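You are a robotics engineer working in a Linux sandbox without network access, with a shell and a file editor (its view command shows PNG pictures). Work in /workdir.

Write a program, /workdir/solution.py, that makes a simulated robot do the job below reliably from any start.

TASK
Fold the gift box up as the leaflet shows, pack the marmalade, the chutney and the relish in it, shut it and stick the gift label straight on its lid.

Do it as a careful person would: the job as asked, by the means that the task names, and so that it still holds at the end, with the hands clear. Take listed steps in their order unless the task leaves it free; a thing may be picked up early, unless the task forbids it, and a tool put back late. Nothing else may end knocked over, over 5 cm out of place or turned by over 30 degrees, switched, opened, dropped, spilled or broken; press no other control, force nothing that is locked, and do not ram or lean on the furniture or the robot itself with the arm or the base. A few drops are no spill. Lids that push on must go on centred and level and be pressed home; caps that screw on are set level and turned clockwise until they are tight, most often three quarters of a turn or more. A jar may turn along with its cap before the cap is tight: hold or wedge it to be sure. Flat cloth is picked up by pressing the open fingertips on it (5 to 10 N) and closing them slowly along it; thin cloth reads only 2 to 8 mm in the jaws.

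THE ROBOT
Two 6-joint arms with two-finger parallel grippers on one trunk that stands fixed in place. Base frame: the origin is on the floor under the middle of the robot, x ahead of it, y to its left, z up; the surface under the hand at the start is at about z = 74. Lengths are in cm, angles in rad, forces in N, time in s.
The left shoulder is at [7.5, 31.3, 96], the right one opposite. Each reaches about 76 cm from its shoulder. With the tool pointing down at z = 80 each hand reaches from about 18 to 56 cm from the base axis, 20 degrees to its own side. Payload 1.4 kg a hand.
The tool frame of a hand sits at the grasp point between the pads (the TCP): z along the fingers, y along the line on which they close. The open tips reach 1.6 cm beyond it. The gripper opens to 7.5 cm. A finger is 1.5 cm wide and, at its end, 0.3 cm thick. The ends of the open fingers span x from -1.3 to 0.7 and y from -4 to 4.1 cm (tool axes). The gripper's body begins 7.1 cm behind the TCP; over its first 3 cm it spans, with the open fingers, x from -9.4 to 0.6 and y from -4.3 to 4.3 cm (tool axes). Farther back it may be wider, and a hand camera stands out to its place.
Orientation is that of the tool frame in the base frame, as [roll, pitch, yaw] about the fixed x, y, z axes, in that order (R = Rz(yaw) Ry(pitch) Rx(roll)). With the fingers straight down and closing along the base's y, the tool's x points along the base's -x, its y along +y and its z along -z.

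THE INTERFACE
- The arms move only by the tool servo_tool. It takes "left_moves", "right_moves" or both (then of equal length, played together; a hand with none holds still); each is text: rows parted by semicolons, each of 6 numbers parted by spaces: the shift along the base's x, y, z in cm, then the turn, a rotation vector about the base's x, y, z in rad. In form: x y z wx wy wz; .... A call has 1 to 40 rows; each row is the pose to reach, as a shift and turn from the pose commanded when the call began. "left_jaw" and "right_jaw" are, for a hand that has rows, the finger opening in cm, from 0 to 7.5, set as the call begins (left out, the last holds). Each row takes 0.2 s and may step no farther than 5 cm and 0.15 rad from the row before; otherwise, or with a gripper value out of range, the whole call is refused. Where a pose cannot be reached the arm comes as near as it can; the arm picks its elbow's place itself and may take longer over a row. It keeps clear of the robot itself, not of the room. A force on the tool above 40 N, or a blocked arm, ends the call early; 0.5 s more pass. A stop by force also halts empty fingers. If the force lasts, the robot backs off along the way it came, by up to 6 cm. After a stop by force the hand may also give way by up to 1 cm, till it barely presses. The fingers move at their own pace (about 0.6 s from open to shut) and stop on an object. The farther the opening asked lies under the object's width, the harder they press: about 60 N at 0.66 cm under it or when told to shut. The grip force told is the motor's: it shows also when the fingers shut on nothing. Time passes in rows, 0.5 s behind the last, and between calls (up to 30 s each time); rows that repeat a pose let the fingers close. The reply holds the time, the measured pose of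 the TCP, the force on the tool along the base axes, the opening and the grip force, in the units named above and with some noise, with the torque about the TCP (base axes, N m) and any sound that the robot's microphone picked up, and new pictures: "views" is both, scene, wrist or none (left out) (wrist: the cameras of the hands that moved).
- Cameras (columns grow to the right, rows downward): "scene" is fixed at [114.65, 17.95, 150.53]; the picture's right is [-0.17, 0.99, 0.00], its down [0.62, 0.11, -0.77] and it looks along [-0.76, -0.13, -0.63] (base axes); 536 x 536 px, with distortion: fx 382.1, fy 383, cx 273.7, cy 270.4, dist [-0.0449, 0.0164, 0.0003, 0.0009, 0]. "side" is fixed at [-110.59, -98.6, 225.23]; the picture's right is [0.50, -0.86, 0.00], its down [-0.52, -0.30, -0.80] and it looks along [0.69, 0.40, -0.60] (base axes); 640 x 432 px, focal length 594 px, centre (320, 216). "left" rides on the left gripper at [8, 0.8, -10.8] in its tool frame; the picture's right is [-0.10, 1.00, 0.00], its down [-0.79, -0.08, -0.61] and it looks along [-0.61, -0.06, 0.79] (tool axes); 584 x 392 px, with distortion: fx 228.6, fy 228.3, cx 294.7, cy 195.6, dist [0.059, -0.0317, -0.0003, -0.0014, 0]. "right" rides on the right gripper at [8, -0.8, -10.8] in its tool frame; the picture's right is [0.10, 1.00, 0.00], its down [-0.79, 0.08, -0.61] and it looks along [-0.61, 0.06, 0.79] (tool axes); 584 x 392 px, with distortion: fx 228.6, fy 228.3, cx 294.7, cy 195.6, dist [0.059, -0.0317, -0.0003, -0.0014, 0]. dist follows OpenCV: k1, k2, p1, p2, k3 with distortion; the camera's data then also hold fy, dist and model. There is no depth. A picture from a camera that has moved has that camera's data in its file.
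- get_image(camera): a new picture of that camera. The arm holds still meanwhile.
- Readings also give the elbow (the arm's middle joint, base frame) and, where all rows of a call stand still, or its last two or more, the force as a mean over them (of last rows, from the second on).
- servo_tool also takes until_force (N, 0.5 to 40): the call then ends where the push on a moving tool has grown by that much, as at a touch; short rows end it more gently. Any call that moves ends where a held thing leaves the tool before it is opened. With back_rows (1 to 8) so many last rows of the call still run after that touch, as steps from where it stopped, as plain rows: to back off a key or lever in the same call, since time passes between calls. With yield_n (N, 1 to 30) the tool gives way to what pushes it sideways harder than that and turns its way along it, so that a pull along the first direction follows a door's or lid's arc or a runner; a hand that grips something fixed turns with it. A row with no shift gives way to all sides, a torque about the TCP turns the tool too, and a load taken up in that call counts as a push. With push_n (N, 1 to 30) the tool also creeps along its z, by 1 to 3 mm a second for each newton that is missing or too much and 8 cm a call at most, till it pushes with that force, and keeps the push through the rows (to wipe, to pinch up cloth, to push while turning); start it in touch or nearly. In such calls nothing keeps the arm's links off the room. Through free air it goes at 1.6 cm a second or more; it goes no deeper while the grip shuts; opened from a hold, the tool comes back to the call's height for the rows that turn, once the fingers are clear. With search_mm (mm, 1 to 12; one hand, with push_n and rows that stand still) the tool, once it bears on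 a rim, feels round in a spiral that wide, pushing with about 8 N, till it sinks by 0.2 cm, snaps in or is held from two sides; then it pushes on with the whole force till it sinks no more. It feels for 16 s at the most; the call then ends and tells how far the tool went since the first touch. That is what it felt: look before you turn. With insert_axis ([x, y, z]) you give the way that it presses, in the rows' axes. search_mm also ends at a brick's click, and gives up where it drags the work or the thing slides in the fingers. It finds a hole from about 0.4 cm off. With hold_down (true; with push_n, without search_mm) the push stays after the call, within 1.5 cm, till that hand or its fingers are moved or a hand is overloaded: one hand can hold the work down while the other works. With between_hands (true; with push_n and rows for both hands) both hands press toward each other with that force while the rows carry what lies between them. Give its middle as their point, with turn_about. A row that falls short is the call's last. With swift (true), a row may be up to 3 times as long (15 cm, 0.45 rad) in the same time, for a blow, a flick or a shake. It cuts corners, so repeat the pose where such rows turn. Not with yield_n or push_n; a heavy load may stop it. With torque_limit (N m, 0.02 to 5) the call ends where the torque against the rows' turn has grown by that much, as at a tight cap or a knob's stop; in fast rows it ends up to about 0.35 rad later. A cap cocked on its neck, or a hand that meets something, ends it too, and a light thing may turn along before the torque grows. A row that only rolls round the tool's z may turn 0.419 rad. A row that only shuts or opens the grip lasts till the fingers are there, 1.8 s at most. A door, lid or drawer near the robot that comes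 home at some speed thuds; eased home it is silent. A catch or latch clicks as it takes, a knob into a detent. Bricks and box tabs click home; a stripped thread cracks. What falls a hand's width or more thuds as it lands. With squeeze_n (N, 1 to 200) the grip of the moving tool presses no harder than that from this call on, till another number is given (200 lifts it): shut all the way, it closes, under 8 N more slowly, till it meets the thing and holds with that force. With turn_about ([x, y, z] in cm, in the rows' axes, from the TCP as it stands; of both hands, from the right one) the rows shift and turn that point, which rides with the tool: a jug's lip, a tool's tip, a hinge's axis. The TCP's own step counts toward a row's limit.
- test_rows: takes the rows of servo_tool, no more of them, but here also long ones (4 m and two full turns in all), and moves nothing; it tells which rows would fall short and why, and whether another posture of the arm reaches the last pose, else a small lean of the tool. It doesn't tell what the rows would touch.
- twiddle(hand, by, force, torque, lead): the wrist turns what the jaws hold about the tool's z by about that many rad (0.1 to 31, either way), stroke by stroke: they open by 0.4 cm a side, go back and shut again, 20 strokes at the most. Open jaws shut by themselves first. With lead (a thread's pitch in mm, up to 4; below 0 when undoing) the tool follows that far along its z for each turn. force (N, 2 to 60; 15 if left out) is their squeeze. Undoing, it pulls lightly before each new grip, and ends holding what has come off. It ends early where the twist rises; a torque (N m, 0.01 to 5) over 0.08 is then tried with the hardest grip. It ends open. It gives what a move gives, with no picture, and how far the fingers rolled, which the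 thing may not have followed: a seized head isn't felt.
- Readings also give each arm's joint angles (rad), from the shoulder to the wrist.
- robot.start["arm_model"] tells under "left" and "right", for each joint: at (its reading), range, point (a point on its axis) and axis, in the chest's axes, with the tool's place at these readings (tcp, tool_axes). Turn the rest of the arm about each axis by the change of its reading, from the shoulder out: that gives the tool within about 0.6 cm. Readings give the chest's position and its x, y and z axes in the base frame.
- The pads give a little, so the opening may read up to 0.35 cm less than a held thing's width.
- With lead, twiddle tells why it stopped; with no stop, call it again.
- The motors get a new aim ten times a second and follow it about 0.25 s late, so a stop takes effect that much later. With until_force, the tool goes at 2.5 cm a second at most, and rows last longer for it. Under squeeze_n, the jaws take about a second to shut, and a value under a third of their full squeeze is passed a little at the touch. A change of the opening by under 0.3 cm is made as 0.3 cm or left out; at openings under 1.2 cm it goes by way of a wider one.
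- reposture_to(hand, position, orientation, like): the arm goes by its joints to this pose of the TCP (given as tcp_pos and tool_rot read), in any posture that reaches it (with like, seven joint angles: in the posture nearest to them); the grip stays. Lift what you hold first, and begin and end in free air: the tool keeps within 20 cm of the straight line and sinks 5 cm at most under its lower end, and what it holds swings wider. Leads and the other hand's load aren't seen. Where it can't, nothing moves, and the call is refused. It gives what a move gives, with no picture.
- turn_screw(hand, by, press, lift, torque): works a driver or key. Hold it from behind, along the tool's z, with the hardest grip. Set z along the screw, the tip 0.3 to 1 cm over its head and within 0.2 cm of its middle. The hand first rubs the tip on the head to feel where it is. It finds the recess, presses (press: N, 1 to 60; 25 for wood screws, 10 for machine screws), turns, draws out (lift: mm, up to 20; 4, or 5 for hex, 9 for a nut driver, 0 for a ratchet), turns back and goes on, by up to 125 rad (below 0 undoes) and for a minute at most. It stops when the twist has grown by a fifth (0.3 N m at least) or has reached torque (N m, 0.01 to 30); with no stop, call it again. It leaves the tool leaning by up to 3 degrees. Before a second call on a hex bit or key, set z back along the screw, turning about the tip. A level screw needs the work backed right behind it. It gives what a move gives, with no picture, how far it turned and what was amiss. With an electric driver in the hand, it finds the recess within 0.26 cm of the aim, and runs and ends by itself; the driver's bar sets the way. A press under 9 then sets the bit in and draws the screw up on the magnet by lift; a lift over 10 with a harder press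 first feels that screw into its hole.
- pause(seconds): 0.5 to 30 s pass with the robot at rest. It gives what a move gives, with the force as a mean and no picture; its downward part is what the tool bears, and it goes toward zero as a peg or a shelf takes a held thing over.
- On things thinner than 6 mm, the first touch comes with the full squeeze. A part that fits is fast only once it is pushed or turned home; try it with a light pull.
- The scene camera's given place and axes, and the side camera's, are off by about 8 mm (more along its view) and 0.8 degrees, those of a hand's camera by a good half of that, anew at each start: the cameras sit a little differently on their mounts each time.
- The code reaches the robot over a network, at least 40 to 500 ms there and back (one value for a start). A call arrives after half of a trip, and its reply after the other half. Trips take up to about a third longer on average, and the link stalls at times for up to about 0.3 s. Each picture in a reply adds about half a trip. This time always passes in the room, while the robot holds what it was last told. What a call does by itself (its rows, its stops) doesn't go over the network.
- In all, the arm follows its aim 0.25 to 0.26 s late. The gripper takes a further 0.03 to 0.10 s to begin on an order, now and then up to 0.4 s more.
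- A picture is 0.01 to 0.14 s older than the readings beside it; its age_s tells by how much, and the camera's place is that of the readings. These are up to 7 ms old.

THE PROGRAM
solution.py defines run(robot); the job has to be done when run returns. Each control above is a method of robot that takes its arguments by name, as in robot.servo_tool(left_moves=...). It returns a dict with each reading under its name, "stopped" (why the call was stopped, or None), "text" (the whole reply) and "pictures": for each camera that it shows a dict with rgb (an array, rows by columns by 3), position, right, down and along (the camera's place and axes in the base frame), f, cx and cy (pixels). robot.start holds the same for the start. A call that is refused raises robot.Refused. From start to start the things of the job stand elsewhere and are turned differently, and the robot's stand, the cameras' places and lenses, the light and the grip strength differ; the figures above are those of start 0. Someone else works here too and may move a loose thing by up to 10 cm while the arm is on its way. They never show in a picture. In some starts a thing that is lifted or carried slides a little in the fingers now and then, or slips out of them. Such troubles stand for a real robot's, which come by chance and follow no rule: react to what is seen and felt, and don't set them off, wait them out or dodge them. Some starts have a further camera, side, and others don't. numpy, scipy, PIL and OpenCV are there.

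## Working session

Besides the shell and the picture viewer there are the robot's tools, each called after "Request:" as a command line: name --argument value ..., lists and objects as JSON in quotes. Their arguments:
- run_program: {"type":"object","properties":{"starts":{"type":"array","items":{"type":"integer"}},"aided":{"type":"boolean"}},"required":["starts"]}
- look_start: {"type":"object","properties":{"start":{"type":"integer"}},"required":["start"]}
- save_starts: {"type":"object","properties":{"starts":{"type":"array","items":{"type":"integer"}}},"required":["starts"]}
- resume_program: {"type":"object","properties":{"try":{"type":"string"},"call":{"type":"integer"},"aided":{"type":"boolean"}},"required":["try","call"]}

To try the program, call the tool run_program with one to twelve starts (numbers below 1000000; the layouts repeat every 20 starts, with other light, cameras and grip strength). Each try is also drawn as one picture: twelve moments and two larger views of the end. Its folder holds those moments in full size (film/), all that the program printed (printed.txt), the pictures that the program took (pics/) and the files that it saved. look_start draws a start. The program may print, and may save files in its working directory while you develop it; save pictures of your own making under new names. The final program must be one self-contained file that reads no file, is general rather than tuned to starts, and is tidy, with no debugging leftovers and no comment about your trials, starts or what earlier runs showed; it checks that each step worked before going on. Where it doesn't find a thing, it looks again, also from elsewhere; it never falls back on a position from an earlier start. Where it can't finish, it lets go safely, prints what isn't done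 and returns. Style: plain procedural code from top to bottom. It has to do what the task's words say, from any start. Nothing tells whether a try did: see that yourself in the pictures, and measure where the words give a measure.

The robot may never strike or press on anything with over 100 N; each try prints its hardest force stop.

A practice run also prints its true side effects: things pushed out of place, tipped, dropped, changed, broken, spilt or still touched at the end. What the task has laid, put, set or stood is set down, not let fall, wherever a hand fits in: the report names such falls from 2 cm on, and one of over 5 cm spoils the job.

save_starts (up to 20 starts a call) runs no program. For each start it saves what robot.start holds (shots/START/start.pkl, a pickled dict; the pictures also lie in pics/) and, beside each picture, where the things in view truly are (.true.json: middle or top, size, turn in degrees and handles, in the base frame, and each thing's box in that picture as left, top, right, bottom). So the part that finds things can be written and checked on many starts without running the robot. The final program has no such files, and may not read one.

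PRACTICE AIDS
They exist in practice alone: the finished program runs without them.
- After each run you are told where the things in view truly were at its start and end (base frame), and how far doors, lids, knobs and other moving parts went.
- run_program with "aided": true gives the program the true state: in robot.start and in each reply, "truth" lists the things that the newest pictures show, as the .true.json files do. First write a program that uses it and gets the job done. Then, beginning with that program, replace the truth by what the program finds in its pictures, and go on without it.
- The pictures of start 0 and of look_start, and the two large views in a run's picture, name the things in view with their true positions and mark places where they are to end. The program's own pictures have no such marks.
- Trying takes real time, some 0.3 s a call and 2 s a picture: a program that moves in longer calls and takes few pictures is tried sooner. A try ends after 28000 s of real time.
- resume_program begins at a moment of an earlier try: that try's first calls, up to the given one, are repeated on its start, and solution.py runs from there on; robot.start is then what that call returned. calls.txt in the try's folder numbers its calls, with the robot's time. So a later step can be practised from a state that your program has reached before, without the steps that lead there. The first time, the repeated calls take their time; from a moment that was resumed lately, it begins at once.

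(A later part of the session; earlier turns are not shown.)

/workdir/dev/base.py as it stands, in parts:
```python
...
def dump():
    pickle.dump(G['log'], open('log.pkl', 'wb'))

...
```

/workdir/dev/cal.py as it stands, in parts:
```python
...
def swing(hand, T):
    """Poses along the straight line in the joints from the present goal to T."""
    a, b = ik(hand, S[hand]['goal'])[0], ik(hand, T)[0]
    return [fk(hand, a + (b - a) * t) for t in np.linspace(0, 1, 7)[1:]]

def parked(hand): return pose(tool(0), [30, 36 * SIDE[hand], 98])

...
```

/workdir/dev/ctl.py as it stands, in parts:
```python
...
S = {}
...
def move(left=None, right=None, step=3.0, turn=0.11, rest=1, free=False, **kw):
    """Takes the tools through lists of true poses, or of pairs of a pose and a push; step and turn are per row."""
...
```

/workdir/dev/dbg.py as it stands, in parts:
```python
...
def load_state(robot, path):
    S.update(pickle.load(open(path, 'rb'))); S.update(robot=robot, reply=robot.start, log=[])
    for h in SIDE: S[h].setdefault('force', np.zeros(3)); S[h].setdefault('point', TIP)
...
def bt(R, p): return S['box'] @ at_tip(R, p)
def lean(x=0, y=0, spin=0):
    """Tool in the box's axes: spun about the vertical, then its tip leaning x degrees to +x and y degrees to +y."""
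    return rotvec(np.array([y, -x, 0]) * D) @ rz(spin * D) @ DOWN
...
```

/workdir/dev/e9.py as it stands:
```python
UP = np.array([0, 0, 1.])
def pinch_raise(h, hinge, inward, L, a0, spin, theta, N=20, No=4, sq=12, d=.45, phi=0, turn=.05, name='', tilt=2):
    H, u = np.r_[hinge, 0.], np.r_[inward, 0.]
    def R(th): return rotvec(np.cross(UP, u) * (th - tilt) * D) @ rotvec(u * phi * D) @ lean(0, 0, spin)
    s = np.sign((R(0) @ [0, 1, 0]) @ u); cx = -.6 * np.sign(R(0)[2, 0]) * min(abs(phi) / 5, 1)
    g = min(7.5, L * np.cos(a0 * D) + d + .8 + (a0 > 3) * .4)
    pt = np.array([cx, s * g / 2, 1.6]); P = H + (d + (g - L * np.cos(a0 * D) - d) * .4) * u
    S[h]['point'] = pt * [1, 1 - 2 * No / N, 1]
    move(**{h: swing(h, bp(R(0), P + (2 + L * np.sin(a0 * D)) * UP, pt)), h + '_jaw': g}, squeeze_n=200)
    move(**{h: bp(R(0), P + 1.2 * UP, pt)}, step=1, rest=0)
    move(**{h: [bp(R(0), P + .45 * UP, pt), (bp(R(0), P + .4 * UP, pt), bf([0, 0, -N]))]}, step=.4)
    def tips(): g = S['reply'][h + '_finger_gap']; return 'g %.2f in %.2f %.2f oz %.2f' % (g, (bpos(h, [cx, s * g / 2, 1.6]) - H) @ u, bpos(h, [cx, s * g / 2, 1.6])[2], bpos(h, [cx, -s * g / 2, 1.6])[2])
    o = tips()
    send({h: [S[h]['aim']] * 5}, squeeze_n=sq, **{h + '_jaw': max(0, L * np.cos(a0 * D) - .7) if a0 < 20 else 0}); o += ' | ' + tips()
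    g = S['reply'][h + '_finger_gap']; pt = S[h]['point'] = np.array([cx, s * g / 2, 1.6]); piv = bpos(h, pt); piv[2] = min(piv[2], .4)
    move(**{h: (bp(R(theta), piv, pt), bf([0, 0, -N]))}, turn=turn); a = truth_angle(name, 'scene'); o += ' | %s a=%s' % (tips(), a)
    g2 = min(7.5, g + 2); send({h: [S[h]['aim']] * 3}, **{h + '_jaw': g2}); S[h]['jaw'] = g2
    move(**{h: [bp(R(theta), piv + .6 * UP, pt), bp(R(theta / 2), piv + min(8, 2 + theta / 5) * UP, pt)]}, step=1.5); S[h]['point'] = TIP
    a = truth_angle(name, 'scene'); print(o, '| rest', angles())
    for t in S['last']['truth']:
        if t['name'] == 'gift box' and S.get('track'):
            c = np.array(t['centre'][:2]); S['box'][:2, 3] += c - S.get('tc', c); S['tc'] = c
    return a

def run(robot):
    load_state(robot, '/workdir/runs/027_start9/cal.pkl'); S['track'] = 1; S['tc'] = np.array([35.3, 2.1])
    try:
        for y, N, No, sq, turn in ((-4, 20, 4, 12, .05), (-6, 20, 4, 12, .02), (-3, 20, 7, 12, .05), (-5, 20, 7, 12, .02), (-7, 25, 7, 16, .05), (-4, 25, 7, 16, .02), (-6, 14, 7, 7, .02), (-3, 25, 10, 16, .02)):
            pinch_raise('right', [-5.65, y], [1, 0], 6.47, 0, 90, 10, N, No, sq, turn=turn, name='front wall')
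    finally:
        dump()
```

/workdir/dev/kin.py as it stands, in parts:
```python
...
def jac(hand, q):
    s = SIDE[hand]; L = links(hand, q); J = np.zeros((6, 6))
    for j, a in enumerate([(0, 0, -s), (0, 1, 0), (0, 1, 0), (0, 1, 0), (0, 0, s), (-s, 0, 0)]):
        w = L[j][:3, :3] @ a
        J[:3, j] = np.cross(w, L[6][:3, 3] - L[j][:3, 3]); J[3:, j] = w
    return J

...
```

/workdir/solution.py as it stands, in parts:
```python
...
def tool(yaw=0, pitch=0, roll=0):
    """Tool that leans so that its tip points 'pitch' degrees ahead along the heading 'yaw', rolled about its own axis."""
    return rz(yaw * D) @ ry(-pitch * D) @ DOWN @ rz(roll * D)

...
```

Request:
resume_program --try "runs/027_start9" --call 19 --aided true

```text
start 9: the program crashed; ended at 156 s after 41 calls; force stops 0; side effects: jam box is still touched; jam box front is still touched; picture: runs/029_start9/film.png
truly, at the start (base frame, cm): gift box middle [35.3, 2.1, 74.1], turned -79.0 degrees; marmalade middle [43.5, 27.5, 76.7], turned 24.0 degrees; gift box inside top [35.7, 2.2, 74.3], turned -79.0 degrees; chutney middle [39.0, 34.4, 76.7], turned 33.0 degrees; relish middle [34.5, 41.2, 76.7], turned 42.0 degrees; gift label middle [41.8, -32.0, 81.5], turned -110.0 degrees; gift box front wall middle [26.6, 0.3, 74.1], turned to 0.0 degrees (shut 90.0, open 0.0); gift box right front ear middle [29.1, -11.4, 74.1], turned to -0.0 degrees (shut 90.0, open 0.0); gift box right outer wall middle [37.9, -10.8, 74.1], turned to -0.0 degrees (shut 90.0, open 0.0); gift box left front ear middle [24.3, 12.1, 74.1], turned to -0.0 degrees (shut 90.0, open 0.0); gift box right wall top middle [38.6, -14.3, 74.1], turned to 0.0 degrees (shut 90.0,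 open 0.0); gift box left inner wall middle [31.3, 21.9, 74.1], turned to 0.0 degrees (shut 90.0, open 0.0); gift box left outer wall middle [32.7, 14.9, 74.1], turned to -0.0 degrees (shut 90.0, open 0.0); gift box back wall middle [44.0, 3.8, 74.1], turned to -0.0 degrees (shut 90.0, open 0.0); gift box left wall top middle [32.0, 18.4, 74.1], turned to 0.0 degrees (shut 90.0, open 0.0); gift box right inner wall middle [39.3, -17.7, 74.1], turned to 0.0 degrees (shut 90.0, open 0.0)
truly, at the end (base frame, cm): gift box middle [35.1, 2.1, 74.2], turned -79.0 degrees; marmalade middle [43.5, 27.5, 76.7], turned 24.0 degrees; gift box inside top [35.5, 2.1, 74.3], turned -79.0 degrees; chutney middle [39.0, 34.4, 76.7], turned 33.0 degrees; relish middle [34.5, 41.2, 76.7], turned 42.0 degrees; gift label middle [41.8, -32.0, 81.5], turned -110.0 degrees; gift box right front ear middle [28.8, -11.4, 74.2], turned to 0.0 degrees (shut 90.0, open 0.0); gift box front wall middle [26.4, 0.3, 74.2], turned to 0.3 degrees (shut 90.0, open 0.0); gift box right outer wall middle [37.6, -10.8, 74.2], turned to 0.0 degrees (shut 90.0, open 0.0); gift box right wall top middle [38.3, -14.3, 74.2], turned to -0.0 degrees (shut 90.0, open 0.0); gift box right inner wall middle [39.0, -17.8, 74.2], turned to -0.0 degrees (shut 90.0, open 0.0); gift box right back ear middle [46.0, -8.0, 74.2], turned to 0.0 degrees (shut 90.0, open 0.0); gift box back wall middle [43.8, 3.8, 74.2], turned to 0.0 degrees (shut 90.0, open 0.0); gift box left front ear middle [24.1, 12.1, 74.2], turned to 0.0 degrees (shut 90.0, open 0.0); gift box left outer wall middle [32.5, 14.9, 74.2], turned to 0.0 degrees (shut 90.0, open 0.0); gift box left wall top middle [31.8, 18.4, 74.2], turned to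 -0.0 degrees (shut 90.0, open 0.0)
truly, parts that move: gift box front wall turns from 90 (shut) to 0 (open) degrees: 0 at the start, 0 to 10.5 on the way, 0.3 at the end; gift box right front ear turns from 90 (shut) to 0 (open) degrees: -0 at the start, -0 to -0 on the way, 0 at the end; gift box right outer wall turns from 90 (shut) to 0 (open) degrees: -0 at the start, -0 to -0 on the way, 0 at the end; gift box left front ear turns from 90 (shut) to 0 (open) degrees: -0 at the start, -0 to -0 on the way, 0 at the end; gift box right wall top turns from 90 (shut) to 0 (open) degrees: 0 at the start, 0 to 0 on the way, -0 at the end; gift box left inner wall turns from 90 (shut) to 0 (open) degrees: 0 at the start, 0 to 0 on the way, 0 at the end; gift box left outer wall turns from 90 (shut) to 0 (open) degrees: -0 at the start, -0 to -0 on the way, 0 at the end; gift box back wall turns from 90 (shut) to 0 (open) degrees: -0 at the start, -0 to -0 on the way, 0 at the end
g 7.44 in 0.18 0.34 oz 0.20 | g 6.98 in 0.16 0.35 oz 0.16 | g 6.74 in 0.23 0.44 oz 1.30 a=9.8 | rest 
g 7.48 in 0.33 0.43 oz 0.24 | g 6.90 in 0.10 0.35 oz 0.15 | g 6.86 in 0.31 0.48 oz 1.39 a=10.5 | rest 
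g 7.44 in 0.24 0.42 oz 0.26 | g 6.90 in 0.11 0.39 oz 0.18 | g 6.86 in 0.37 0.45 oz 1.29 a=9.7 | rest 
g 7.48 in 0.27 0.46 oz 0.28 | g 6.86 in 0.12 0.39 oz 0.18 | g 6.82 in 0.27 0.45 oz 1.32 a=10.1 | rest 
STOP None ["right hand out of reach, approached as far as the arm can: row 1 (row 1: the arm would meet the robot's body; short by 0.4 cm and 0.035 rad)"]
Traceback (most recent call last):
  File "solution.py", line 525, in run
    pinch_raise('right', [-5.65, y], [1, 0], 6.47, 0, 90, 10, N, No, sq, turn=turn, name='front wall')
    ~~~~~~~~~~~^^^^^^^^^^^^^^^^^^^^^^^^^^^^^^^^^^^^^^^^^^^^^^^^^^^^^^^^^^^^^^^^^^^^^^^^^^^^^^^^^^^^^^^
  File "solution.py", line 512, in pinch_raise
    move(**{h: (bp(R(theta), piv, pt), bf([0, 0, -N]))}, turn=turn); a = truth_angle(name, 'scene'); o += ' | %s a=%s' % (tips(), a)
    ~~~~^^^^^^^^^^^^^^^^^^^^^^^^^^^^^^^^^^^^^^^^^^^^^^^^^^^^^^^^^^^
  File "solution.py", line 323, in move
    r = send(aims, **kw)
  File "solution.py", line 306, in send
    raise Trouble('stopped')
<run_path>.Trouble: stopped
```

```bash
cd /workdir && python3 - <<'EOF'
s=open('dev/e9.py').read()
i=s.index('def run(robot)')
open('dev/pin.py','w').write(s[:i].replace('N=20, No=4','N=20, No=6').replace('turn=.05','turn=.035'))
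open('dev/e9.py','w').write('''
def run(robot):
    load_state(robot, '/workdir/runs/027_start9/cal.pkl'); S['track'] = 1; S['tc'] = np.array([35.3, 2.1])
    try:
        a = 0
        for th in (30, 36, 36):
            a = pinch_raise('right', [-5.65, -4], [1, 0], 6.47, a, 90, th, name='front wall')
        a = 0
        move(right=bt(lean(0, 0, 60), [-4, -14, 12]))
        for th in (35, 45):
            a = pinch_raise('right', [0, -17.0], [0, 1], 6.2, a, 0, th, d=.5, name='right inner wall')
        move(right=swing('right', parked('right')))
    finally:
        dump()
''')
EOF
./mk dev/pin.py dev/e9.py
```

```text
(no output)
```

Request:
resume_program --try "runs/027_start9" --call 19 --aided true

```text
start 9: the program ran to its end; ended at 183 s after 47 calls; force stops 0; side effects: none; picture: runs/030_start9/film.png
truly, at the start (base frame, cm): gift box middle [35.3, 2.1, 74.1], turned -79.0 degrees; marmalade middle [43.5, 27.5, 76.7], turned 24.0 degrees; gift box inside top [35.7, 2.2, 74.3], turned -79.0 degrees; chutney middle [39.0, 34.4, 76.7], turned 33.0 degrees; relish middle [34.5, 41.2, 76.7], turned 42.0 degrees; gift label middle [41.8, -32.0, 81.5], turned -110.0 degrees; gift box front wall middle [26.6, 0.3, 74.1], turned to 0.0 degrees (shut 90.0, open 0.0); gift box right front ear middle [29.1, -11.4, 74.1], turned to -0.0 degrees (shut 90.0, open 0.0); gift box right outer wall middle [37.9, -10.8, 74.1], turned to -0.0 degrees (shut 90.0, open 0.0); gift box left front ear middle [24.3, 12.1, 74.1], turned to -0.0 degrees (shut 90.0, open 0.0); gift box right wall top middle [38.6, -14.3, 74.1], turned to 0.0 degrees (shut 90.0, open 0.0); gift box left inner wall middle [31.3, 21.9, 74.1], turned to 0.0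 degrees (shut 90.0, open 0.0); gift box left outer wall middle [32.7, 14.9, 74.1], turned to -0.0 degrees (shut 90.0, open 0.0); gift box back wall middle [44.0, 3.8, 74.1], turned to -0.0 degrees (shut 90.0, open 0.0); gift box left wall top middle [32.0, 18.4, 74.1], turned to 0.0 degrees (shut 90.0, open 0.0); gift box right inner wall middle [39.3, -17.7, 74.1], turned to 0.0 degrees (shut 90.0, open 0.0)
truly, at the end (base frame, cm): gift box middle [35.4, 2.6, 74.2], turned -79.0 degrees; marmalade middle [43.5, 27.5, 76.7], turned 24.0 degrees; gift box inside top [35.8, 2.7, 74.3], turned -79.0 degrees; chutney middle [39.0, 34.4, 76.7], turned 33.0 degrees; relish middle [34.5, 41.2, 76.7], turned 42.0 degrees; gift label middle [41.8, -32.0, 81.5], turned -110.0 degrees; label feeder middle [45.6, -33.4, 77.7], turned -110.0 degrees; jar tray middle [39.0, 34.4, 74.6], turned 33.0 degrees; gift box left inner wall middle [31.5, 22.5, 74.2], turned to 0.0 degrees (shut 90.0, open 0.0); gift box left wall top middle [32.2, 19.0, 74.2], turned to 0.0 degrees (shut 90.0, open 0.0); gift box right inner wall middle [39.3, -16.9, 75.5], turned to 24.7 degrees (shut 90.0, open 0.0); gift box left outer wall middle [32.9, 15.5, 74.2], turned to 0.0 degrees (shut 90.0, open 0.0); gift box right wall top middle [38.7, -13.7, 74.2], turned to -0.2 degrees (shut 90.0, open 0.0); gift box right front ear middle [29.4, -10.8, 75.3], turned to 0.0 degrees (shut 90.0, open 0.0); gift box left front ear middle [24.7, 12.8, 75.3], turned to 0.0 degrees (shut 90.0, open 0.0); gift box left back ear middle [41.7, 16.1, 74.2], turned to 0.0 degrees (shut 90.0, open 0.0)
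truly, parts that move: gift box front wall turns from 90 (shut) to 0 (open) degrees: 0 at the start, 0 to 53.4 on the way, 22.2 at the end; gift box right front ear turns from 90 (shut) to 0 (open) degrees: -0 at the start, -0 to -0 on the way, 0 at the end; gift box right outer wall turns from 90 (shut) to 0 (open) degrees: -0 at the start, -0.2 to -0 on the way, 0 at the end; gift box left front ear turns from 90 (shut) to 0 (open) degrees: -0 at the start, -0 to -0 on the way, 0 at the end; gift box right wall top turns from 90 (shut) to 0 (open) degrees: 0 at the start, -0.4 to 3.1 on the way, -0.2 at the end; gift box left inner wall turns from 90 (shut) to 0 (open) degrees: 0 at the start, 0 to 0 on the way, 0 at the end; gift box left outer wall turns from 90 (shut) to 0 (open) degrees: -0 at the start, -0 to 0.2 on the way, 0 at the end; gift box back wall turns from 90 (shut) to 0 (open) degrees: -0 at the start, -0 to -0 on the way, 0 at the end
g 7.44 in 0.25 0.40 oz 0.22 | g 6.92 in 0.15 0.35 oz 0.15 | g 6.68 in 0.47 0.37 oz 3.40 a=31.5 | rest F=10
g 7.48 in 0.31 0.43 oz 0.24 | g 6.90 in 0.08 0.41 oz 0.20 | g 6.04 in -0.00 0.36 oz 3.65 a=45.9 | rest F=17
g 7.48 in 0.25 0.32 oz 0.18 | g 6.70 in 0.16 0.41 oz 0.19 | g 5.82 in 0.04 0.40 oz 3.60 a=53.4 | rest F=22
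g 7.50 in 0.67 0.15 oz -0.07 | g 7.16 in 0.58 0.12 oz -0.11 | g 6.36 in 0.66 0.27 oz 3.68 a=34.2 | rest F=22 riw=11
g 7.46 in 0.74 0.13 oz -0.08 | g 7.08 in 0.59 0.14 oz -0.08 | g 5.80 in 0.70 0.28 oz 4.16 a=56.9 | rest F=22 riw=25
```

```bash
cd /workdir
mkdir -p src && cat > src/a_kin.py <<'EOF'
"""Folds the gift box, packs the three jars, shuts the lid and sticks the label on it."""
from collections import namedtuple

import cv2
import numpy as np
from scipy.optimize import least_squares
from scipy.spatial.transform import Rotation

DEG = np.pi / 180
TABLE = 74.0
SIDE = {'left': 1, 'right': -1}
EX, EY, EZ = np.eye(3)
ZERO = np.zeros(3)
S = {}  # what is known of the robot and of the things on the table


class Trouble(Exception):
    """A step could not be done."""


# ---------------------------------------------------------------- poses

def unit(v):
    return np.asarray(v, float) / np.linalg.norm(v, axis=-1, keepdims=True)


def wrap(angle):
    return (angle + np.pi) % (2 * np.pi) - np.pi


def turn(axis, angle):
    """Rotation matrix, or a stack of them, about a unit axis."""
    angle = np.asarray(angle, float)[..., None, None]
    K = np.array([[0, -axis[2], axis[1]], [axis[2], 0, -axis[0]], [-axis[1], axis[0], 0]])
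    return np.eye(3) + np.sin(angle) * K + (1 - np.cos(angle)) * (K @ K)


def rotvec(v):
    return cv2.Rodrigues(np.asarray(v, float))[0]


def logrot(R):
    return Rotation.from_matrix(R).as_rotvec()


def pose(R, p):
    T = np.zeros(np.broadcast_shapes(np.shape(R)[:-2], np.shape(p)[:-1]) + (4, 4))
    T[..., :3, :3], T[..., :3, 3], T[..., 3, 3] = R, p, 1
    return T


def shift(p):
    return pose(np.eye(3), p)


def on_table(x, y, yaw):
    return pose(turn(EZ, yaw), [x, y, TABLE])


def heading(T):
    return np.arctan2(T[1, 0], T[0, 0])


def inv(T):
    return pose(T[:3, :3].T, -T[:3, :3].T @ T[:3, 3])


def apply(T, points):
    points = np.asarray(points, float)
    return points @ np.swapaxes(T[..., :3, :3], -1, -2) + (T[..., None, :3, 3] if points.ndim > 1 else T[..., :3, 3])


def nudge(T, x):
    return T @ pose(rotvec(x[3:]), x[:3])


def placed(R, p, point):
    """The pose with axes R that has its own point at p."""
    return pose(R, p - R @ np.asarray(point, float))


# ---------------------------------------------------------------- the arms' kinematics

DOWN = np.diag([-1., 1., -1.])
TIP = np.array([0, 0, 1.6])
Q_LOW = np.array([-2.583, -1.536, 0.035, -1.536, 0.035, -2.059])
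Q_HIGH = np.array([3.019, 2.059, 3.054, 1.536, 3.107, 2.059])
AXES = {hand: [-s * EZ, EY, EY, EY, s * EZ, -s * EX] for hand, s in SIDE.items()}
MASSES = [(1, 1.24, [0, 0, 13.2]), (2, 0.85, [12.2, 0, 5.4]), (3, 0.46, [5.8, 0, 3]), (4, 0.35, [3.5, 0, 0]), (5, 0.75, [9, 0, 0])]
STIFFNESS = np.array([8000., 8000, 8000, 1000, 1000, 1000])  # N cm per rad


def links(hand, q):
    """Frames of the six joints and of the tool."""
    places = [[6, 30 * SIDE[hand], 96], [2, 0, 0], [0, 0, 26.4], [24.5, 0, 6], [7.4, 0, 0], [0, 0, 0]]
    frames = [np.eye(4)]
    for j, zero in enumerate([0, 0, np.pi / 2, 0, np.pi / 2, 0]):
        frames.append(frames[-1] @ pose(turn(AXES[hand][j], q[..., j] - zero), places[j]))
    return frames[1:] + [frames[-1] @ pose(turn(EY, np.pi / 2), [16.63, 0, -4.4])]


def fk(hand, q):
    return links(hand, q)[-1]


def ik(hand, T):
    """Joint angles for tool poses, and the least margin to a limit (below 0: out of reach)."""
    s = SIDE[hand]
    x, y, z = np.moveaxis(apply(T, [-4.4, 0, -16.63]) - [6, 30 * s, 96], -1, 0)
    yaw = np.arctan2(y, x)
    R = turn(EZ, -yaw) @ T[..., :3, :3] @ turn(EY, -np.pi / 2)
    pitch = wrap(np.arctan2(-R[..., 2, 0], R[..., 0, 0]) - np.pi / 2) + np.pi / 2
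    aside = np.arcsin(np.clip(R[..., 1, 0], -1, 1))
    R = turn(EZ, -aside) @ turn(EY, -pitch) @ R
    roll = np.arctan2(R[..., 2, 1], R[..., 1, 1])
    out, up = np.hypot(x, y) - 2 - 7.4 * np.cos(pitch), z + 7.4 * np.sin(pitch)
    upper, fore, span = 26.4, np.hypot(24.5, 6), np.hypot(out, up)
    bend = np.arccos(np.clip((span ** 2 - upper ** 2 - fore ** 2) / (2 * upper * fore), -1, 1))
    shoulder = np.arctan2(out, up) - np.arctan2(fore * np.sin(bend), upper + fore * np.cos(bend))
    elbow = bend + np.arctan2(6, 24.5)
    q = np.stack([-s * yaw, shoulder, elbow, pitch - shoulder - elbow + np.pi / 2, np.pi / 2 + s * aside, -s * roll], -1)
    return q, np.minimum(np.minimum(q - Q_LOW, Q_HIGH - q).min(-1), (upper + fore - span) / 10)


def give(hand, q, force, point):
    """How far the joints give when a point of the tool pushes with a force."""
    frames = links(hand, q)
    at = (frames[6][..., :3, :3] @ np.asarray(point)[..., None])[..., 0] + frames[6][..., :3, 3]
    torques = [(np.cross(at - T[..., :3, 3], force) * (T[..., :3, :3] @ axis)).sum(-1) for T, axis in zip(frames, AXES[hand])]
    return np.stack(torques, -1) / STIFFNESS


def gravity(hand, q):
    """Torques of the arm's own weight, in N m."""
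    frames, torques = links(hand, q), np.zeros(6)
    for k, mass, middle in MASSES:
        for j in range(1, k + 1):
            axis, arm = frames[j][:3, :3] @ AXES[hand][j], apply(frames[k], middle) - frames[j][:3, 3]
            torques[j] += 0.0981 * mass * (arm[0] * axis[1] - arm[1] * axis[0])
    return torques


EOF
cat > src/b_box.py <<'EOF'
# ---------------------------------------------------------------- the blank
# The box's frame: x from the front wall to the back wall, y to the left, z up from the table.

CARD = 0.28
Panel = namedtuple('Panel', 'parent hinge out corners')  # as it lies flat: a point of its crease, the way from there, its outline


def whole(half):
    return half + [(x, -y) for x, y in half[::-1] if y]


def cut_blank():
    panels = {'base': (None, (0, 0), EX, whole([(-5.65, 9.82), (5.65, 9.82)])),
              'front': ('base', (-5.65, 0), -EX, whole([(-12.1, 9.49), (-5.65, 9.49)])),
              'back': ('base', (5.65, 0), EX, whole([(5.65, 9.49), (12.13, 9.49)])),
              'lid': ('back', (12.13, 0), EX, whole([(12.13, 8.72), (23.13, 8.72)])),
              'tuck': ('lid', (23.13, 0), EX, whole([(23.13, 8.25), (26.9, 8.25), (27.9, 7.98), (28.63, 7.25), (28.9, 6.25)]))}
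    ear = [(6.1, 9.49), (6.1, 14.25), (6.5, 14.67), (10.27, 14.67), (11.78, 12.1), (11.9, 9.49)]
    wing = [(12.4, 8.72), (12.85, 10.45), (13.9, 11.93), (15.4, 13.15), (17.1, 14.25), (20.42, 14.25), (22.4, 8.72)]
    for side, s in SIDE.items():
        for name, parent, x, corners in [('front ear', 'front', -5.65, [(-x, y) for x, y in ear[::-1]]), ('back ear', 'back', 5.65, ear), ('wing', 'lid', 12.13, wing),
                                         ('outer', 'base', 0, [(-5.77, 9.82), (-5.77, 16.33), (5.77, 16.33), (5.77, 9.82)]),
                                         ('top', side + ' outer', 0, [(-5.39, 16.33), (-5.39, 17), (5.39, 17), (5.39, 16.33)]),
                                         ('inner', side + ' top', 0, [(-5.39, 17), (-5.09, 23.2), (5.09, 23.2), (5.39, 17)])]:
            panels[side + ' ' + name] = (parent, (x, s * corners[0][1]), s * EY, [(x, s * y) for x, y in corners[::s]])
    return {name: Panel(parent, np.r_[hinge, CARD / 2], out, np.array(corners)) for name, (parent, hinge, out, corners) in panels.items()}


PANELS = cut_blank()


def panel_frames(changes=None, box=None):
    """For each panel, the pose that takes it from the flat blank to where it is, with some folds (degrees) changed."""
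    folds = {**S['folds'], **(changes or {})}
    frames = {None: S['box'] if box is None else box}
    for name, panel in PANELS.items():
        frames[name] = frames[panel.parent] @ placed(turn([panel.out[1], -panel.out[0], 0], folds[name] * DEG), panel.hinge, panel.hinge)
    del frames[None]
    return frames


def crease(name, changes=None):
    """Frame on a panel's crease: x along the unfolded panel, y along the crease, z to the side that it folds to."""
    panel = PANELS[name]
    return panel_frames(changes)[panel.parent] @ pose(np.array([panel.out, np.cross(EZ, panel.out), EZ]).T, panel.hinge)


def folded(degrees):
    return turn(-EY, np.asarray(degrees) * DEG)


def edge_normals(corners):
    along = unit(np.roll(corners, -1, 0) - corners)
    return np.c_[-along[:, 1], along[:, 0]]


def outside(corners, points):
    """About how far points lie outside a convex, clockwise outline."""
    normals = edge_normals(corners)
    return (points[..., :2] @ normals.T - (corners * normals).sum(1)).max(-1)


def panel_length(name):
    return ((PANELS[name].corners - PANELS[name].hinge[:2]) @ PANELS[name].out[:2]).max()


def resistance(name, degrees):
    """The torque, in N cm, with which a crease resists being held at an angle."""
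    panel, rest = PANELS[name], S['folds'][name]
    width = np.ptp(panel.corners @ panel.out[1::-1])
    return width * np.interp(degrees, [20, 150], [1, 0.65]) * np.clip((degrees - rest) / (14 + 0.8 * max(rest, 0)), -1, 1)


def note_fold(name, degrees):
    """Reckons where a panel springs back to from an angle."""
    S['folds'][name] = max(S['folds'][name], 0.56 * (degrees - 14))


# ---------------------------------------------------------------- room to move

def balls(xs, ys, zs, radius, margin):
    return [(x, y, z, radius, margin) for x in xs for y in ys for z in zs]


FINGER = np.array(balls([-.3, .3], [.15], [1.35], .3, .2) + balls([-1.1, -.4, .2], [.2], [.5], .4, .25) + balls([-2, -1, .1], [.35], [-.6], .5, .3)
                  + balls([-3.1, -1.6, -.1], [.5], [-1.9], .7, .4) + balls([-4.4, -2.4, -.4], [.85], [-3.3], 1, .5)
                  + balls([-6.6, -4.6, -2.6, -.7], [1.25], [-4.9], 1.3, .6) + balls([-8.2, -5.7, -3.2, -.9], [1.4], [-6.4], 1.6, .7))
PALM = np.array(balls([-8, -5.6, -3.2, -.9], [-2.9, 0, 2.9], [-7.4], 1.7, .7) + balls([-4.4], [0], [-10.5, -13.5, -16.6], 3.3, .9)
                + balls([0, 2, 4, 6], [0], [-12.4], 1.2, .9) + balls([8.6], [0], [-11.8], 2.1, .9))
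WRIST = np.array([(3.7, 0, 1, 3.6, 1.2), (3.2, 0, 6.5, 3.8, 1.2), (7.4, 0, 6.5, 4.1, 1.2)])
FOREARM = np.array([(0, 0, 0, 4.2, 1.2), (24.5, 0, 6, 4.2, 1.2)] + balls([4, 8, 12, 16, 20], [0], [6], 3.8, 1.2))
RADII, MARGINS = np.concatenate([FINGER, FINGER, PALM, WRIST, FOREARM])[:, 3:].T
ON_FINGER = np.arange(len(RADII)) < 2 * len(FINGER)
ON_CAMERA = 2 * len(FINGER) + len(PALM) - 1
BULKY = (RADII > 0.9) | (RADII < 0.35)
Block = namedtuple('Block', 'pose low high')
TRUNK = [Block(np.eye(4), [-8, -43, 80], [17, 43, 86]), Block(np.eye(4), [-5, -5, 80], [5, 5, 200])]

# A tool pose, the jaws' opening, the push and the tool's point that gives it, the folds that differ there and the panels that the fingers may touch.
Step = namedtuple('Step', 'pose jaw force point folds touch', defaults=(0, ZERO, TIP, None, ()))


def other(hand):
    return 'left' if hand == 'right' else 'right'


def body(hand, q, jaw):
    """Middles of the balls that cover the arm from its elbow on."""
    frames = links(hand, q)
    finger = FINGER[:, :3] + np.multiply.outer(jaw, EY / 2)[..., None, :]
    parts = [(6, finger), (6, finger * [1, -1, 1]), (6, PALM[:, :3]), (3, WRIST[:, :3]), (2, FOREARM[:, :3])]
    return np.concatenate([apply(frames[k], points) for k, points in parts], -2)


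def block_distance(block, points):
    points = apply(inv(block.pose), points)
    beyond = np.maximum(block.low - points, points - block.high)
    return np.linalg.norm(np.maximum(beyond, 0), axis=-1) + np.minimum(beyond.max(-1), 0)


def panel_distance(name, frame, points):
    points = apply(inv(frame), points)
    return np.hypot(np.maximum(outside(PANELS[name].corners, points), 0), points[..., 2] - CARD / 2) - CARD / 2


def arms_gap(middles, others):
    a, b = middles[..., BULKY, :], others[BULKY]
    squares = (a ** 2).sum(-1)[..., None] + (b ** 2).sum(-1) - 2 * a @ b.T
    return (np.sqrt(np.abs(squares)) - RADII[BULKY, None] - RADII[BULKY]).min((-1, -2))


def slack(hand, step):
    """Room to spare, in cm, for a step or a stack of like steps; below 0 the arm is too near to something or to a limit."""
    q, margin = ik(hand, step.pose)
    middles = aimed = body(hand, q, step.jaw)
    if np.any(step.force):
        q = q + give(hand, q, step.force, step.point)
        aimed, margin = body(hand, q, step.jaw), np.minimum(margin, np.minimum(q - Q_LOW, Q_HIGH - q).min(-1))
    mate, mate_aimed = S[other(hand)]['body']
    gaps = middles[..., 2] - TABLE + np.where(ON_FINGER, 0.6, 0)
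    for block in S['blocks'].values():
        gaps = np.minimum(gaps, block_distance(block, middles))
    for name, frame in panel_frames(step.folds).items():
        gaps = np.minimum(gaps, panel_distance(name, frame, middles) + (name in step.touch) * ON_FINGER * 9)
    own = np.linalg.norm(aimed[..., ON_CAMERA, None, :] - aimed[..., -len(FOREARM):, :], axis=-1) - RADII[ON_CAMERA] - FOREARM[:, 3]
    return np.min([(gaps - RADII - MARGINS).min(-1), 20 * (margin - 0.05), own.min(-1) - 0.5, arms_gap(middles, mate) - 1.5, arms_gap(aimed, mate_aimed) - 2.5]
                  + [(block_distance(block, points) - RADII).min(-1) - 0.8 for block in TRUNK for points in (middles, aimed)], 0)


def tightness(spare):
    return np.exp(-2 * np.maximum(spare, -8))


def choose(hand, plans, costs=0):
    """Of plans with like steps, the one with the most room at the least cost, and its least room."""
    spare = np.array([slack(hand, Step(*(np.array(part) for part in list(zip(*steps))[:4]), *steps[0][4:])) for steps in zip(*plans)])
    best = np.argmin(tightness(spare).max(0) + tightness(spare).mean(0) + costs)
    return plans[best], spare[:, best].min()


def joint_distance(a, b):
    return np.linalg.norm((a - b) * [40, 40, 35, 25, 20, 10], axis=-1)


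def joint_line(a, b, spacing):
    return np.linspace(a, b, int(joint_distance(a, b) / spacing) + 2)[1:]


def find_way(hand, start, goal, jaw):
    """Joint angles to pass through on a free way: two random trees are grown till they meet, and the corners are cut."""
    def spare(q):
        return slack(hand, Step(fk(hand, q), jaw))
    ends = [(q, spare(q) - 0.15) for q in (start, goal)]

    def free(a, b):
        q = joint_line(a, b, 1.0)
        return (spare(q) >= np.min([np.minimum(room + 0.06 * joint_distance(q, end), 1.0) for end, room in ends], 0)).all()
    if free(start, goal):
        return [goal]
    chance = np.random.default_rng(0)
    trees = [[[start]], [[goal]]]
    for count in range(3000):
        tree, far_tree = trees[count % 2], trees[1 - count % 2]
        branch = tree[chance.integers(len(tree))]
        size = chance.choice([2, 5, 10])
        T = fk(hand, branch[-1])
        q, margin = ik(hand, pose(rotvec(chance.normal(0, 0.03 * size, 3)) @ T[:3, :3], T[:3, 3] + size * (chance.normal(0, 0.7, 3) + 0.6 * EZ)))
        if margin < 0.1 or not free(branch[-1], q):
            continue
        tree.append(branch + [q])
        for far in sorted(far_tree, key=lambda far: joint_distance(far[-1], q))[:3]:
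            if free(q, far[-1]):
                way = (tree[-1] + far[::-1])[::-1 if count % 2 else 1]
                short, at = [], 0
                while at < len(way) - 1:
                    at = next(k for k in range(len(way) - 1, at, -1) if k == at + 1 or free(way[at], way[k]))
                    short.append(way[at])
                return short
    raise Trouble('the %s hand finds no free way' % hand)


EOF
cat > src/c_ctl.py <<'EOF'
# ---------------------------------------------------------------- moving the soft arms

FLEX = np.array([0, 0.09, 0.06, 0.45, 0.3, 0]) * DEG  # bend that the motors don't read, per N m
DRAG = np.array([0.35, 1.15, 1.05, 0.85, 0.95, 0.87]) * DEG  # how far friction keeps each joint behind its aim


def motor_angles(hand):
    return np.delete(np.array(S['reply'][hand + '_joint angles']), 2)


def unread(hand, q):
    return S[hand]['offset'] + S[hand]['flex'] * gravity(hand, q)


def true_angles(hand):
    q = motor_angles(hand)
    return q + unread(hand, q)


def where(hand):
    return fk(hand, true_angles(hand))


def opening(hand):
    return S['reply'][hand + '_finger_gap']


def set_goal(hand, step):
    q = ik(hand, step.pose)[0]
    S[hand].update(goal=step, body=(body(hand, q, step.jaw), body(hand, q + give(hand, q, step.force, step.point), step.jaw)))


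def anchor(hand):
    """Gives the arm its present pose as an absolute aim, so that later rows start from a known pose."""
    q = np.clip(motor_angles(hand), Q_LOW + 0.02, Q_HIGH - 0.02)
    T = fk(hand, q)
    S['reply'] = S['robot'].reposture_to(hand=hand, position=T[:3, 3].tolist(), like=np.insert(q, 2, 0).tolist(),
                                         orientation=Rotation.from_matrix(T[:3, :3]).as_euler('xyz').tolist())
    S[hand].update(aim=T, want=q, way=np.zeros(6))
    set_goal(hand, Step(where(hand), S[hand]['goal'].jaw))


def between(A, B, t):
    return placed(rotvec(t * logrot(B[:3, :3] @ A[:3, :3].T)) @ A[:3, :3], (1 - t) * apply(A, TIP) + t * apply(B, TIP), TIP)


def apart(A, B):
    return max(np.linalg.norm(apply(A, p) - apply(B, p)) for p in (TIP, ZERO)), np.linalg.norm(logrot(B[:3, :3] @ A[:3, :3].T))


def aim_for(hand, T, force, point):
    """The pose to command so that the tool truly comes to T against the joints' friction and pushes with force."""
    arm = S[hand]
    q = ik(hand, T)[0]
    q = q - unread(hand, q) + give(hand, q, force, point)
    arm.update(way=np.clip(arm['way'] + (q - arm['want']) / (0.15 * DEG), -1, 1), want=q)
    drag = arm['drag'] * [1, 0.28 + 0.1 * abs(gravity(hand, q)[1]), 1, 1, 1, 1]
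    return fk(hand, np.clip(q + arm['way'] * drag + arm['bias'], Q_LOW + 0.005, Q_HIGH - 0.005))


def send(aims, **options):
    """Plays lists of aims, one list for each hand, in as few calls as the limits on rows allow."""
    rows = {hand: [S[hand]['aim']] for hand in aims}
    for together in zip(*aims.values()):
        count = max(int(max(length / 4.6, angle / 0.145)) + 1 for length, angle in (apart(rows[hand][-1], T) for hand, T in zip(aims, together)))
        for hand, T in zip(aims, together):
            rows[hand] += [between(rows[hand][-1], T, (k + 1) / count) for k in range(count)]
    for first in range(1, max(map(len, rows.values())), 40):
        for hand in rows:
            start, part = S[hand]['aim'], rows[hand][first:first + 40]
            options[hand + '_moves'] = '; '.join(' '.join('%.5f' % v for v in np.r_[T[:3, 3] - start[:3, 3], logrot(T[:3, :3] @ start[:3, :3].T)]) for T in part)
            S[hand]['aim'] = part[-1]
        reply = S['reply'] = S['robot'].servo_tool(**options)
        if reply['stopped'] or any('out of reach' in key for key in reply):
            for hand in rows:
                anchor(hand)
            raise Trouble('a move ended early: %s' % (reply['stopped'] or 'out of reach'))


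def move(ways, pace=1.0, spin=0.08, rest=1, **options):
    """Takes hands through lists of steps, at pace cm and spin rad a row; the jaws go to the last step's opening at once."""
    aims = {hand: [] for hand in ways}
    for hand in ways:
        S[hand]['want'] = motor_angles(hand)
        if ways[hand][-1].jaw != S[hand]['goal'].jaw:
            options[hand + '_jaw'] = float(np.clip(ways[hand][-1].jaw, 0, 7.5))
    for together in zip(*ways.values()):
        legs = [(hand, S[hand]['goal'], step) for hand, step in zip(ways, together)]
        count = max(int(max(*np.divide(apart(a.pose, b.pose), [pace, spin]), np.linalg.norm(b.force - a.force) / 3) - 1e-6) + 1 for _, a, b in legs)
        for hand, a, b in legs:
            aims[hand] += [aim_for(hand, between(a.pose, b.pose, t), a.force + t * (b.force - a.force), b.point) for t in np.arange(1, count + 1) / count]
            set_goal(hand, b)
    send({hand: rows + rows[-1:] * rest for hand, rows in aims.items()}, **options)


def set_jaw(hand, jaw, rows=3, **options):
    """Moves the fingers alone."""
    set_goal(hand, S[hand]['goal']._replace(jaw=jaw))
    send({hand: [S[hand]['aim']] * rows}, **{hand + '_jaw': float(np.clip(jaw, 0, 7.5))}, **options)


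def travel(hand, T, jaw=0):
    """Goes through free air to a pose, and adapts the model of the joints' friction to where the move has ended."""
    arm = S[hand]
    if jaw < arm['goal'].jaw:
        set_jaw(hand, jaw, squeeze_n=200)
    way = [ik(hand, arm['goal'].pose)[0]]
    way += find_way(hand, way[0], ik(hand, T)[0], arm['goal'].jaw)
    angles = np.concatenate([np.r_[joint_line(a, b, 3.5), [b]] for a, b in zip(way, way[1:])])
    move({hand: [Step(fk(hand, q), arm['goal'].jaw) for q in angles]}, pace=3.5, spin=0.14, rest=0)
    miss = np.clip(arm['want'] - motor_angles(hand), -0.8 * DEG, 0.8 * DEG) * (arm['way'] * (way[-1] - way[-2]) > 2 * DEG)
    arm['drag'] += 0.2 * miss * arm['way']
    arm['bias'] += 0.2 * miss
    if jaw > arm['goal'].jaw:
        set_jaw(hand, jaw, squeeze_n=200)


def park(hand):
    travel(hand, pose(DOWN, [30, 38 * SIDE[hand], 98]))


def lag(hand):
    goal = S[hand]['goal']
    return apply(goal.pose, goal.point) - apply(where(hand), goal.point)


EOF
cat > src/z_dbg.py <<'EOF'
import pickle, os, time
np.set_printoptions(precision=2, suppress=True, linewidth=200)
LOG = []; TRUTH = {}; CALLS = [0]
LONG = {'front wall': 'front', 'back wall': 'back', 'tuck flap': 'tuck', 'lid': 'lid'}
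for _s in SIDE: LONG.update({_s + ' front ear': _s + ' front ear', _s + ' back ear': _s + ' back ear', _s + ' outer wall': _s + ' outer', _s + ' wall top': _s + ' top', _s + ' inner wall': _s + ' inner', _s + ' lid wing': _s + ' wing'})
def short(n): return n if ' ' not in n else ''.join(w[0] for w in n.split())
class Spy:
    def __init__(self, robot): self.r = robot; self.start = robot.start; self.Refused = robot.Refused
    def __getattr__(self, k):
        def f(**kw):
            r = getattr(self.r, k)(**kw); CALLS[0] += 1
            for t in r.get('truth', []) if r.get('pictures') else []: TRUTH[t['name']] = dict(t, call=CALLS[0])
            for l in r['text'].split('\n'):
                if any(w in l for w in ('out of reach', 'sound', 'heard', 'click', 'thud')): print('!!', CALLS[0], l[:170])
            if r.get('stopped'): print('!! stopped', CALLS[0], r['stopped'])
            return r
        return f
def save_state(name):
    pickle.dump(({k: v for k, v in S.items() if k not in ('robot', 'reply', 'left', 'right', 'blocks')}, {h: dict(S[h], goal=tuple(S[h]['goal'])) for h in SIDE}, {k: tuple(b) for k, b in S['blocks'].items()}, CALLS[0]), open(name + '.pkl', 'wb')); print('STATE', name, CALLS[0])
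def load_state(robot, path):
    a, arms, blocks, CALLS[0] = pickle.load(open(path if path[0] == '/' else '/workdir/runs/' + path + '.pkl', 'rb'))
    S.update(a); S['blocks'] = {k: Block(*b) for k, b in blocks.items()}
    for h in SIDE: S[h] = dict(arms[h]); set_goal(h, Step(*arms[h]['goal']))
    if robot: S.update(robot=Spy(robot), reply=robot.start)
def truth(*names, cams=('scene', 'left', 'right', 'side')):
    c0 = CALLS[0]
    for cam in cams:
        if cam not in S.get('cameras', cams): continue
        S['robot'].get_image(camera=cam)
        got = {LONG[n[9:]]: t['now'] for n, t in TRUTH.items() if 'now' in t and t['call'] > c0}
        if all(n in got for n in names) and TRUTH['gift box']['call'] > c0: break
    return got
def true_box():
    b = TRUTH['gift box']; return on_table(*b['centre'][:2], (b['yaw'] + 90) * DEG)
def tell(tag, *names, adopt=True):
    got = truth(*names); T = true_box(); d = inv(S['box']) @ T
    print(CALLS[0], tag, ' '.join('%s=%.0f' % (short(n), a) + ('(%.0f)' % S['folds'][n] if abs(a - S['folds'][n]) > 1.5 else '') for n, a in sorted(got.items()) if n in names or abs(a - S['folds'][n]) > 1.5),
          'box %.1f %.1f %.0f' % (d[0, 3], d[1, 3], heading(d) / DEG) + (' tilt %s' % TRUTH['gift box']['tilt'] if TRUTH['gift box']['tilt'] else ''))
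    if adopt:
        S['folds'].update(got)
        S['box'] = on_table(T[0, 3], T[1, 3], heading(T) if abs(heading(d)) > 0.8 * DEG else heading(S['box']))
def inbox(p): return apply(inv(S['box']), p)
def descr(step):
    T = inv(S['box']) @ step.pose
    return 'tip %s z %s x %s' % (apply(T, TIP).round(1), T[:3, 2], T[:3, 0])
EOF
cat > mk2 <<'EOF'
#!/bin/bash
cd /workdir; cat src/[a-y]_*.py src/z_dbg.py "$@" > solution.py; python3 -c "import solution"
EOF
chmod +x mk2; ./mk2 && python3 - <<'EOF'
import sys,time; sys.path.insert(0,'dev')
import kin, solution as s, numpy as np
q=np.array([[.3,.5,1.2,.4,1.2,.7],[-.3,.2,1.5,.9,1.9,-1]])
for h in s.SIDE:
    print(np.abs(s.fk(h,q)[1]-kin.fk(h,q[1])).max(), s.ik(h,s.fk(h,q))[0]-q, s.body(h,q,np.array([1.,2])).shape, s.body(h,q[0],1.).shape, s.body(h,q,1.).shape)
    F=np.array([1.,2,3]);J=kin.jac(h,q[0]);print((J[:3].T@F+J[3:].T@np.cross(kin.fk(h,q[0])[:3,:3]@s.TIP,F))/s.STIFFNESS-s.give(h,q[0],F,s.TIP))
for n,p in s.PANELS.items(): print(n, round(float(s.outside(p.corners,p.corners.mean(0))),2), round(s.panel_length(n),2),end='; ')
EOF
```

```text
5.551115123125783e-17 [[-0.  0.  0. -0. -0.  0.]
 [-0. -0.  0. -0.  0. -0.]] (2, 74, 3) (74, 3) (2, 74, 3)
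[ 0.  0.  0. -0. -0.  0.]
5.551115123125783e-17 [[-0.  0.  0. -0. -0.  0.]
 [-0. -0.  0. -0.  0. -0.]] (2, 74, 3) (74, 3) (2, 74, 3)
[-0. -0.  0.  0.  0. -0.]
base -5.65 5.65; front -3.22 6.45; back -3.24 6.48; lid -5.5 11.0; tuck -1.81 5.77; left front ear -2.22 5.18; left back ear -2.22 5.18; left wing -1.77 5.53; left outer -3.25 6.51; left top -0.34 0.67; left inner -3.1 6.2; right front ear -2.22 5.18; right back ear -2.22 5.18; right wing -1.77 5.53; right outer -3.25 6.51; right top -0.34 0.67; right inner -3.1 6.2; 
```

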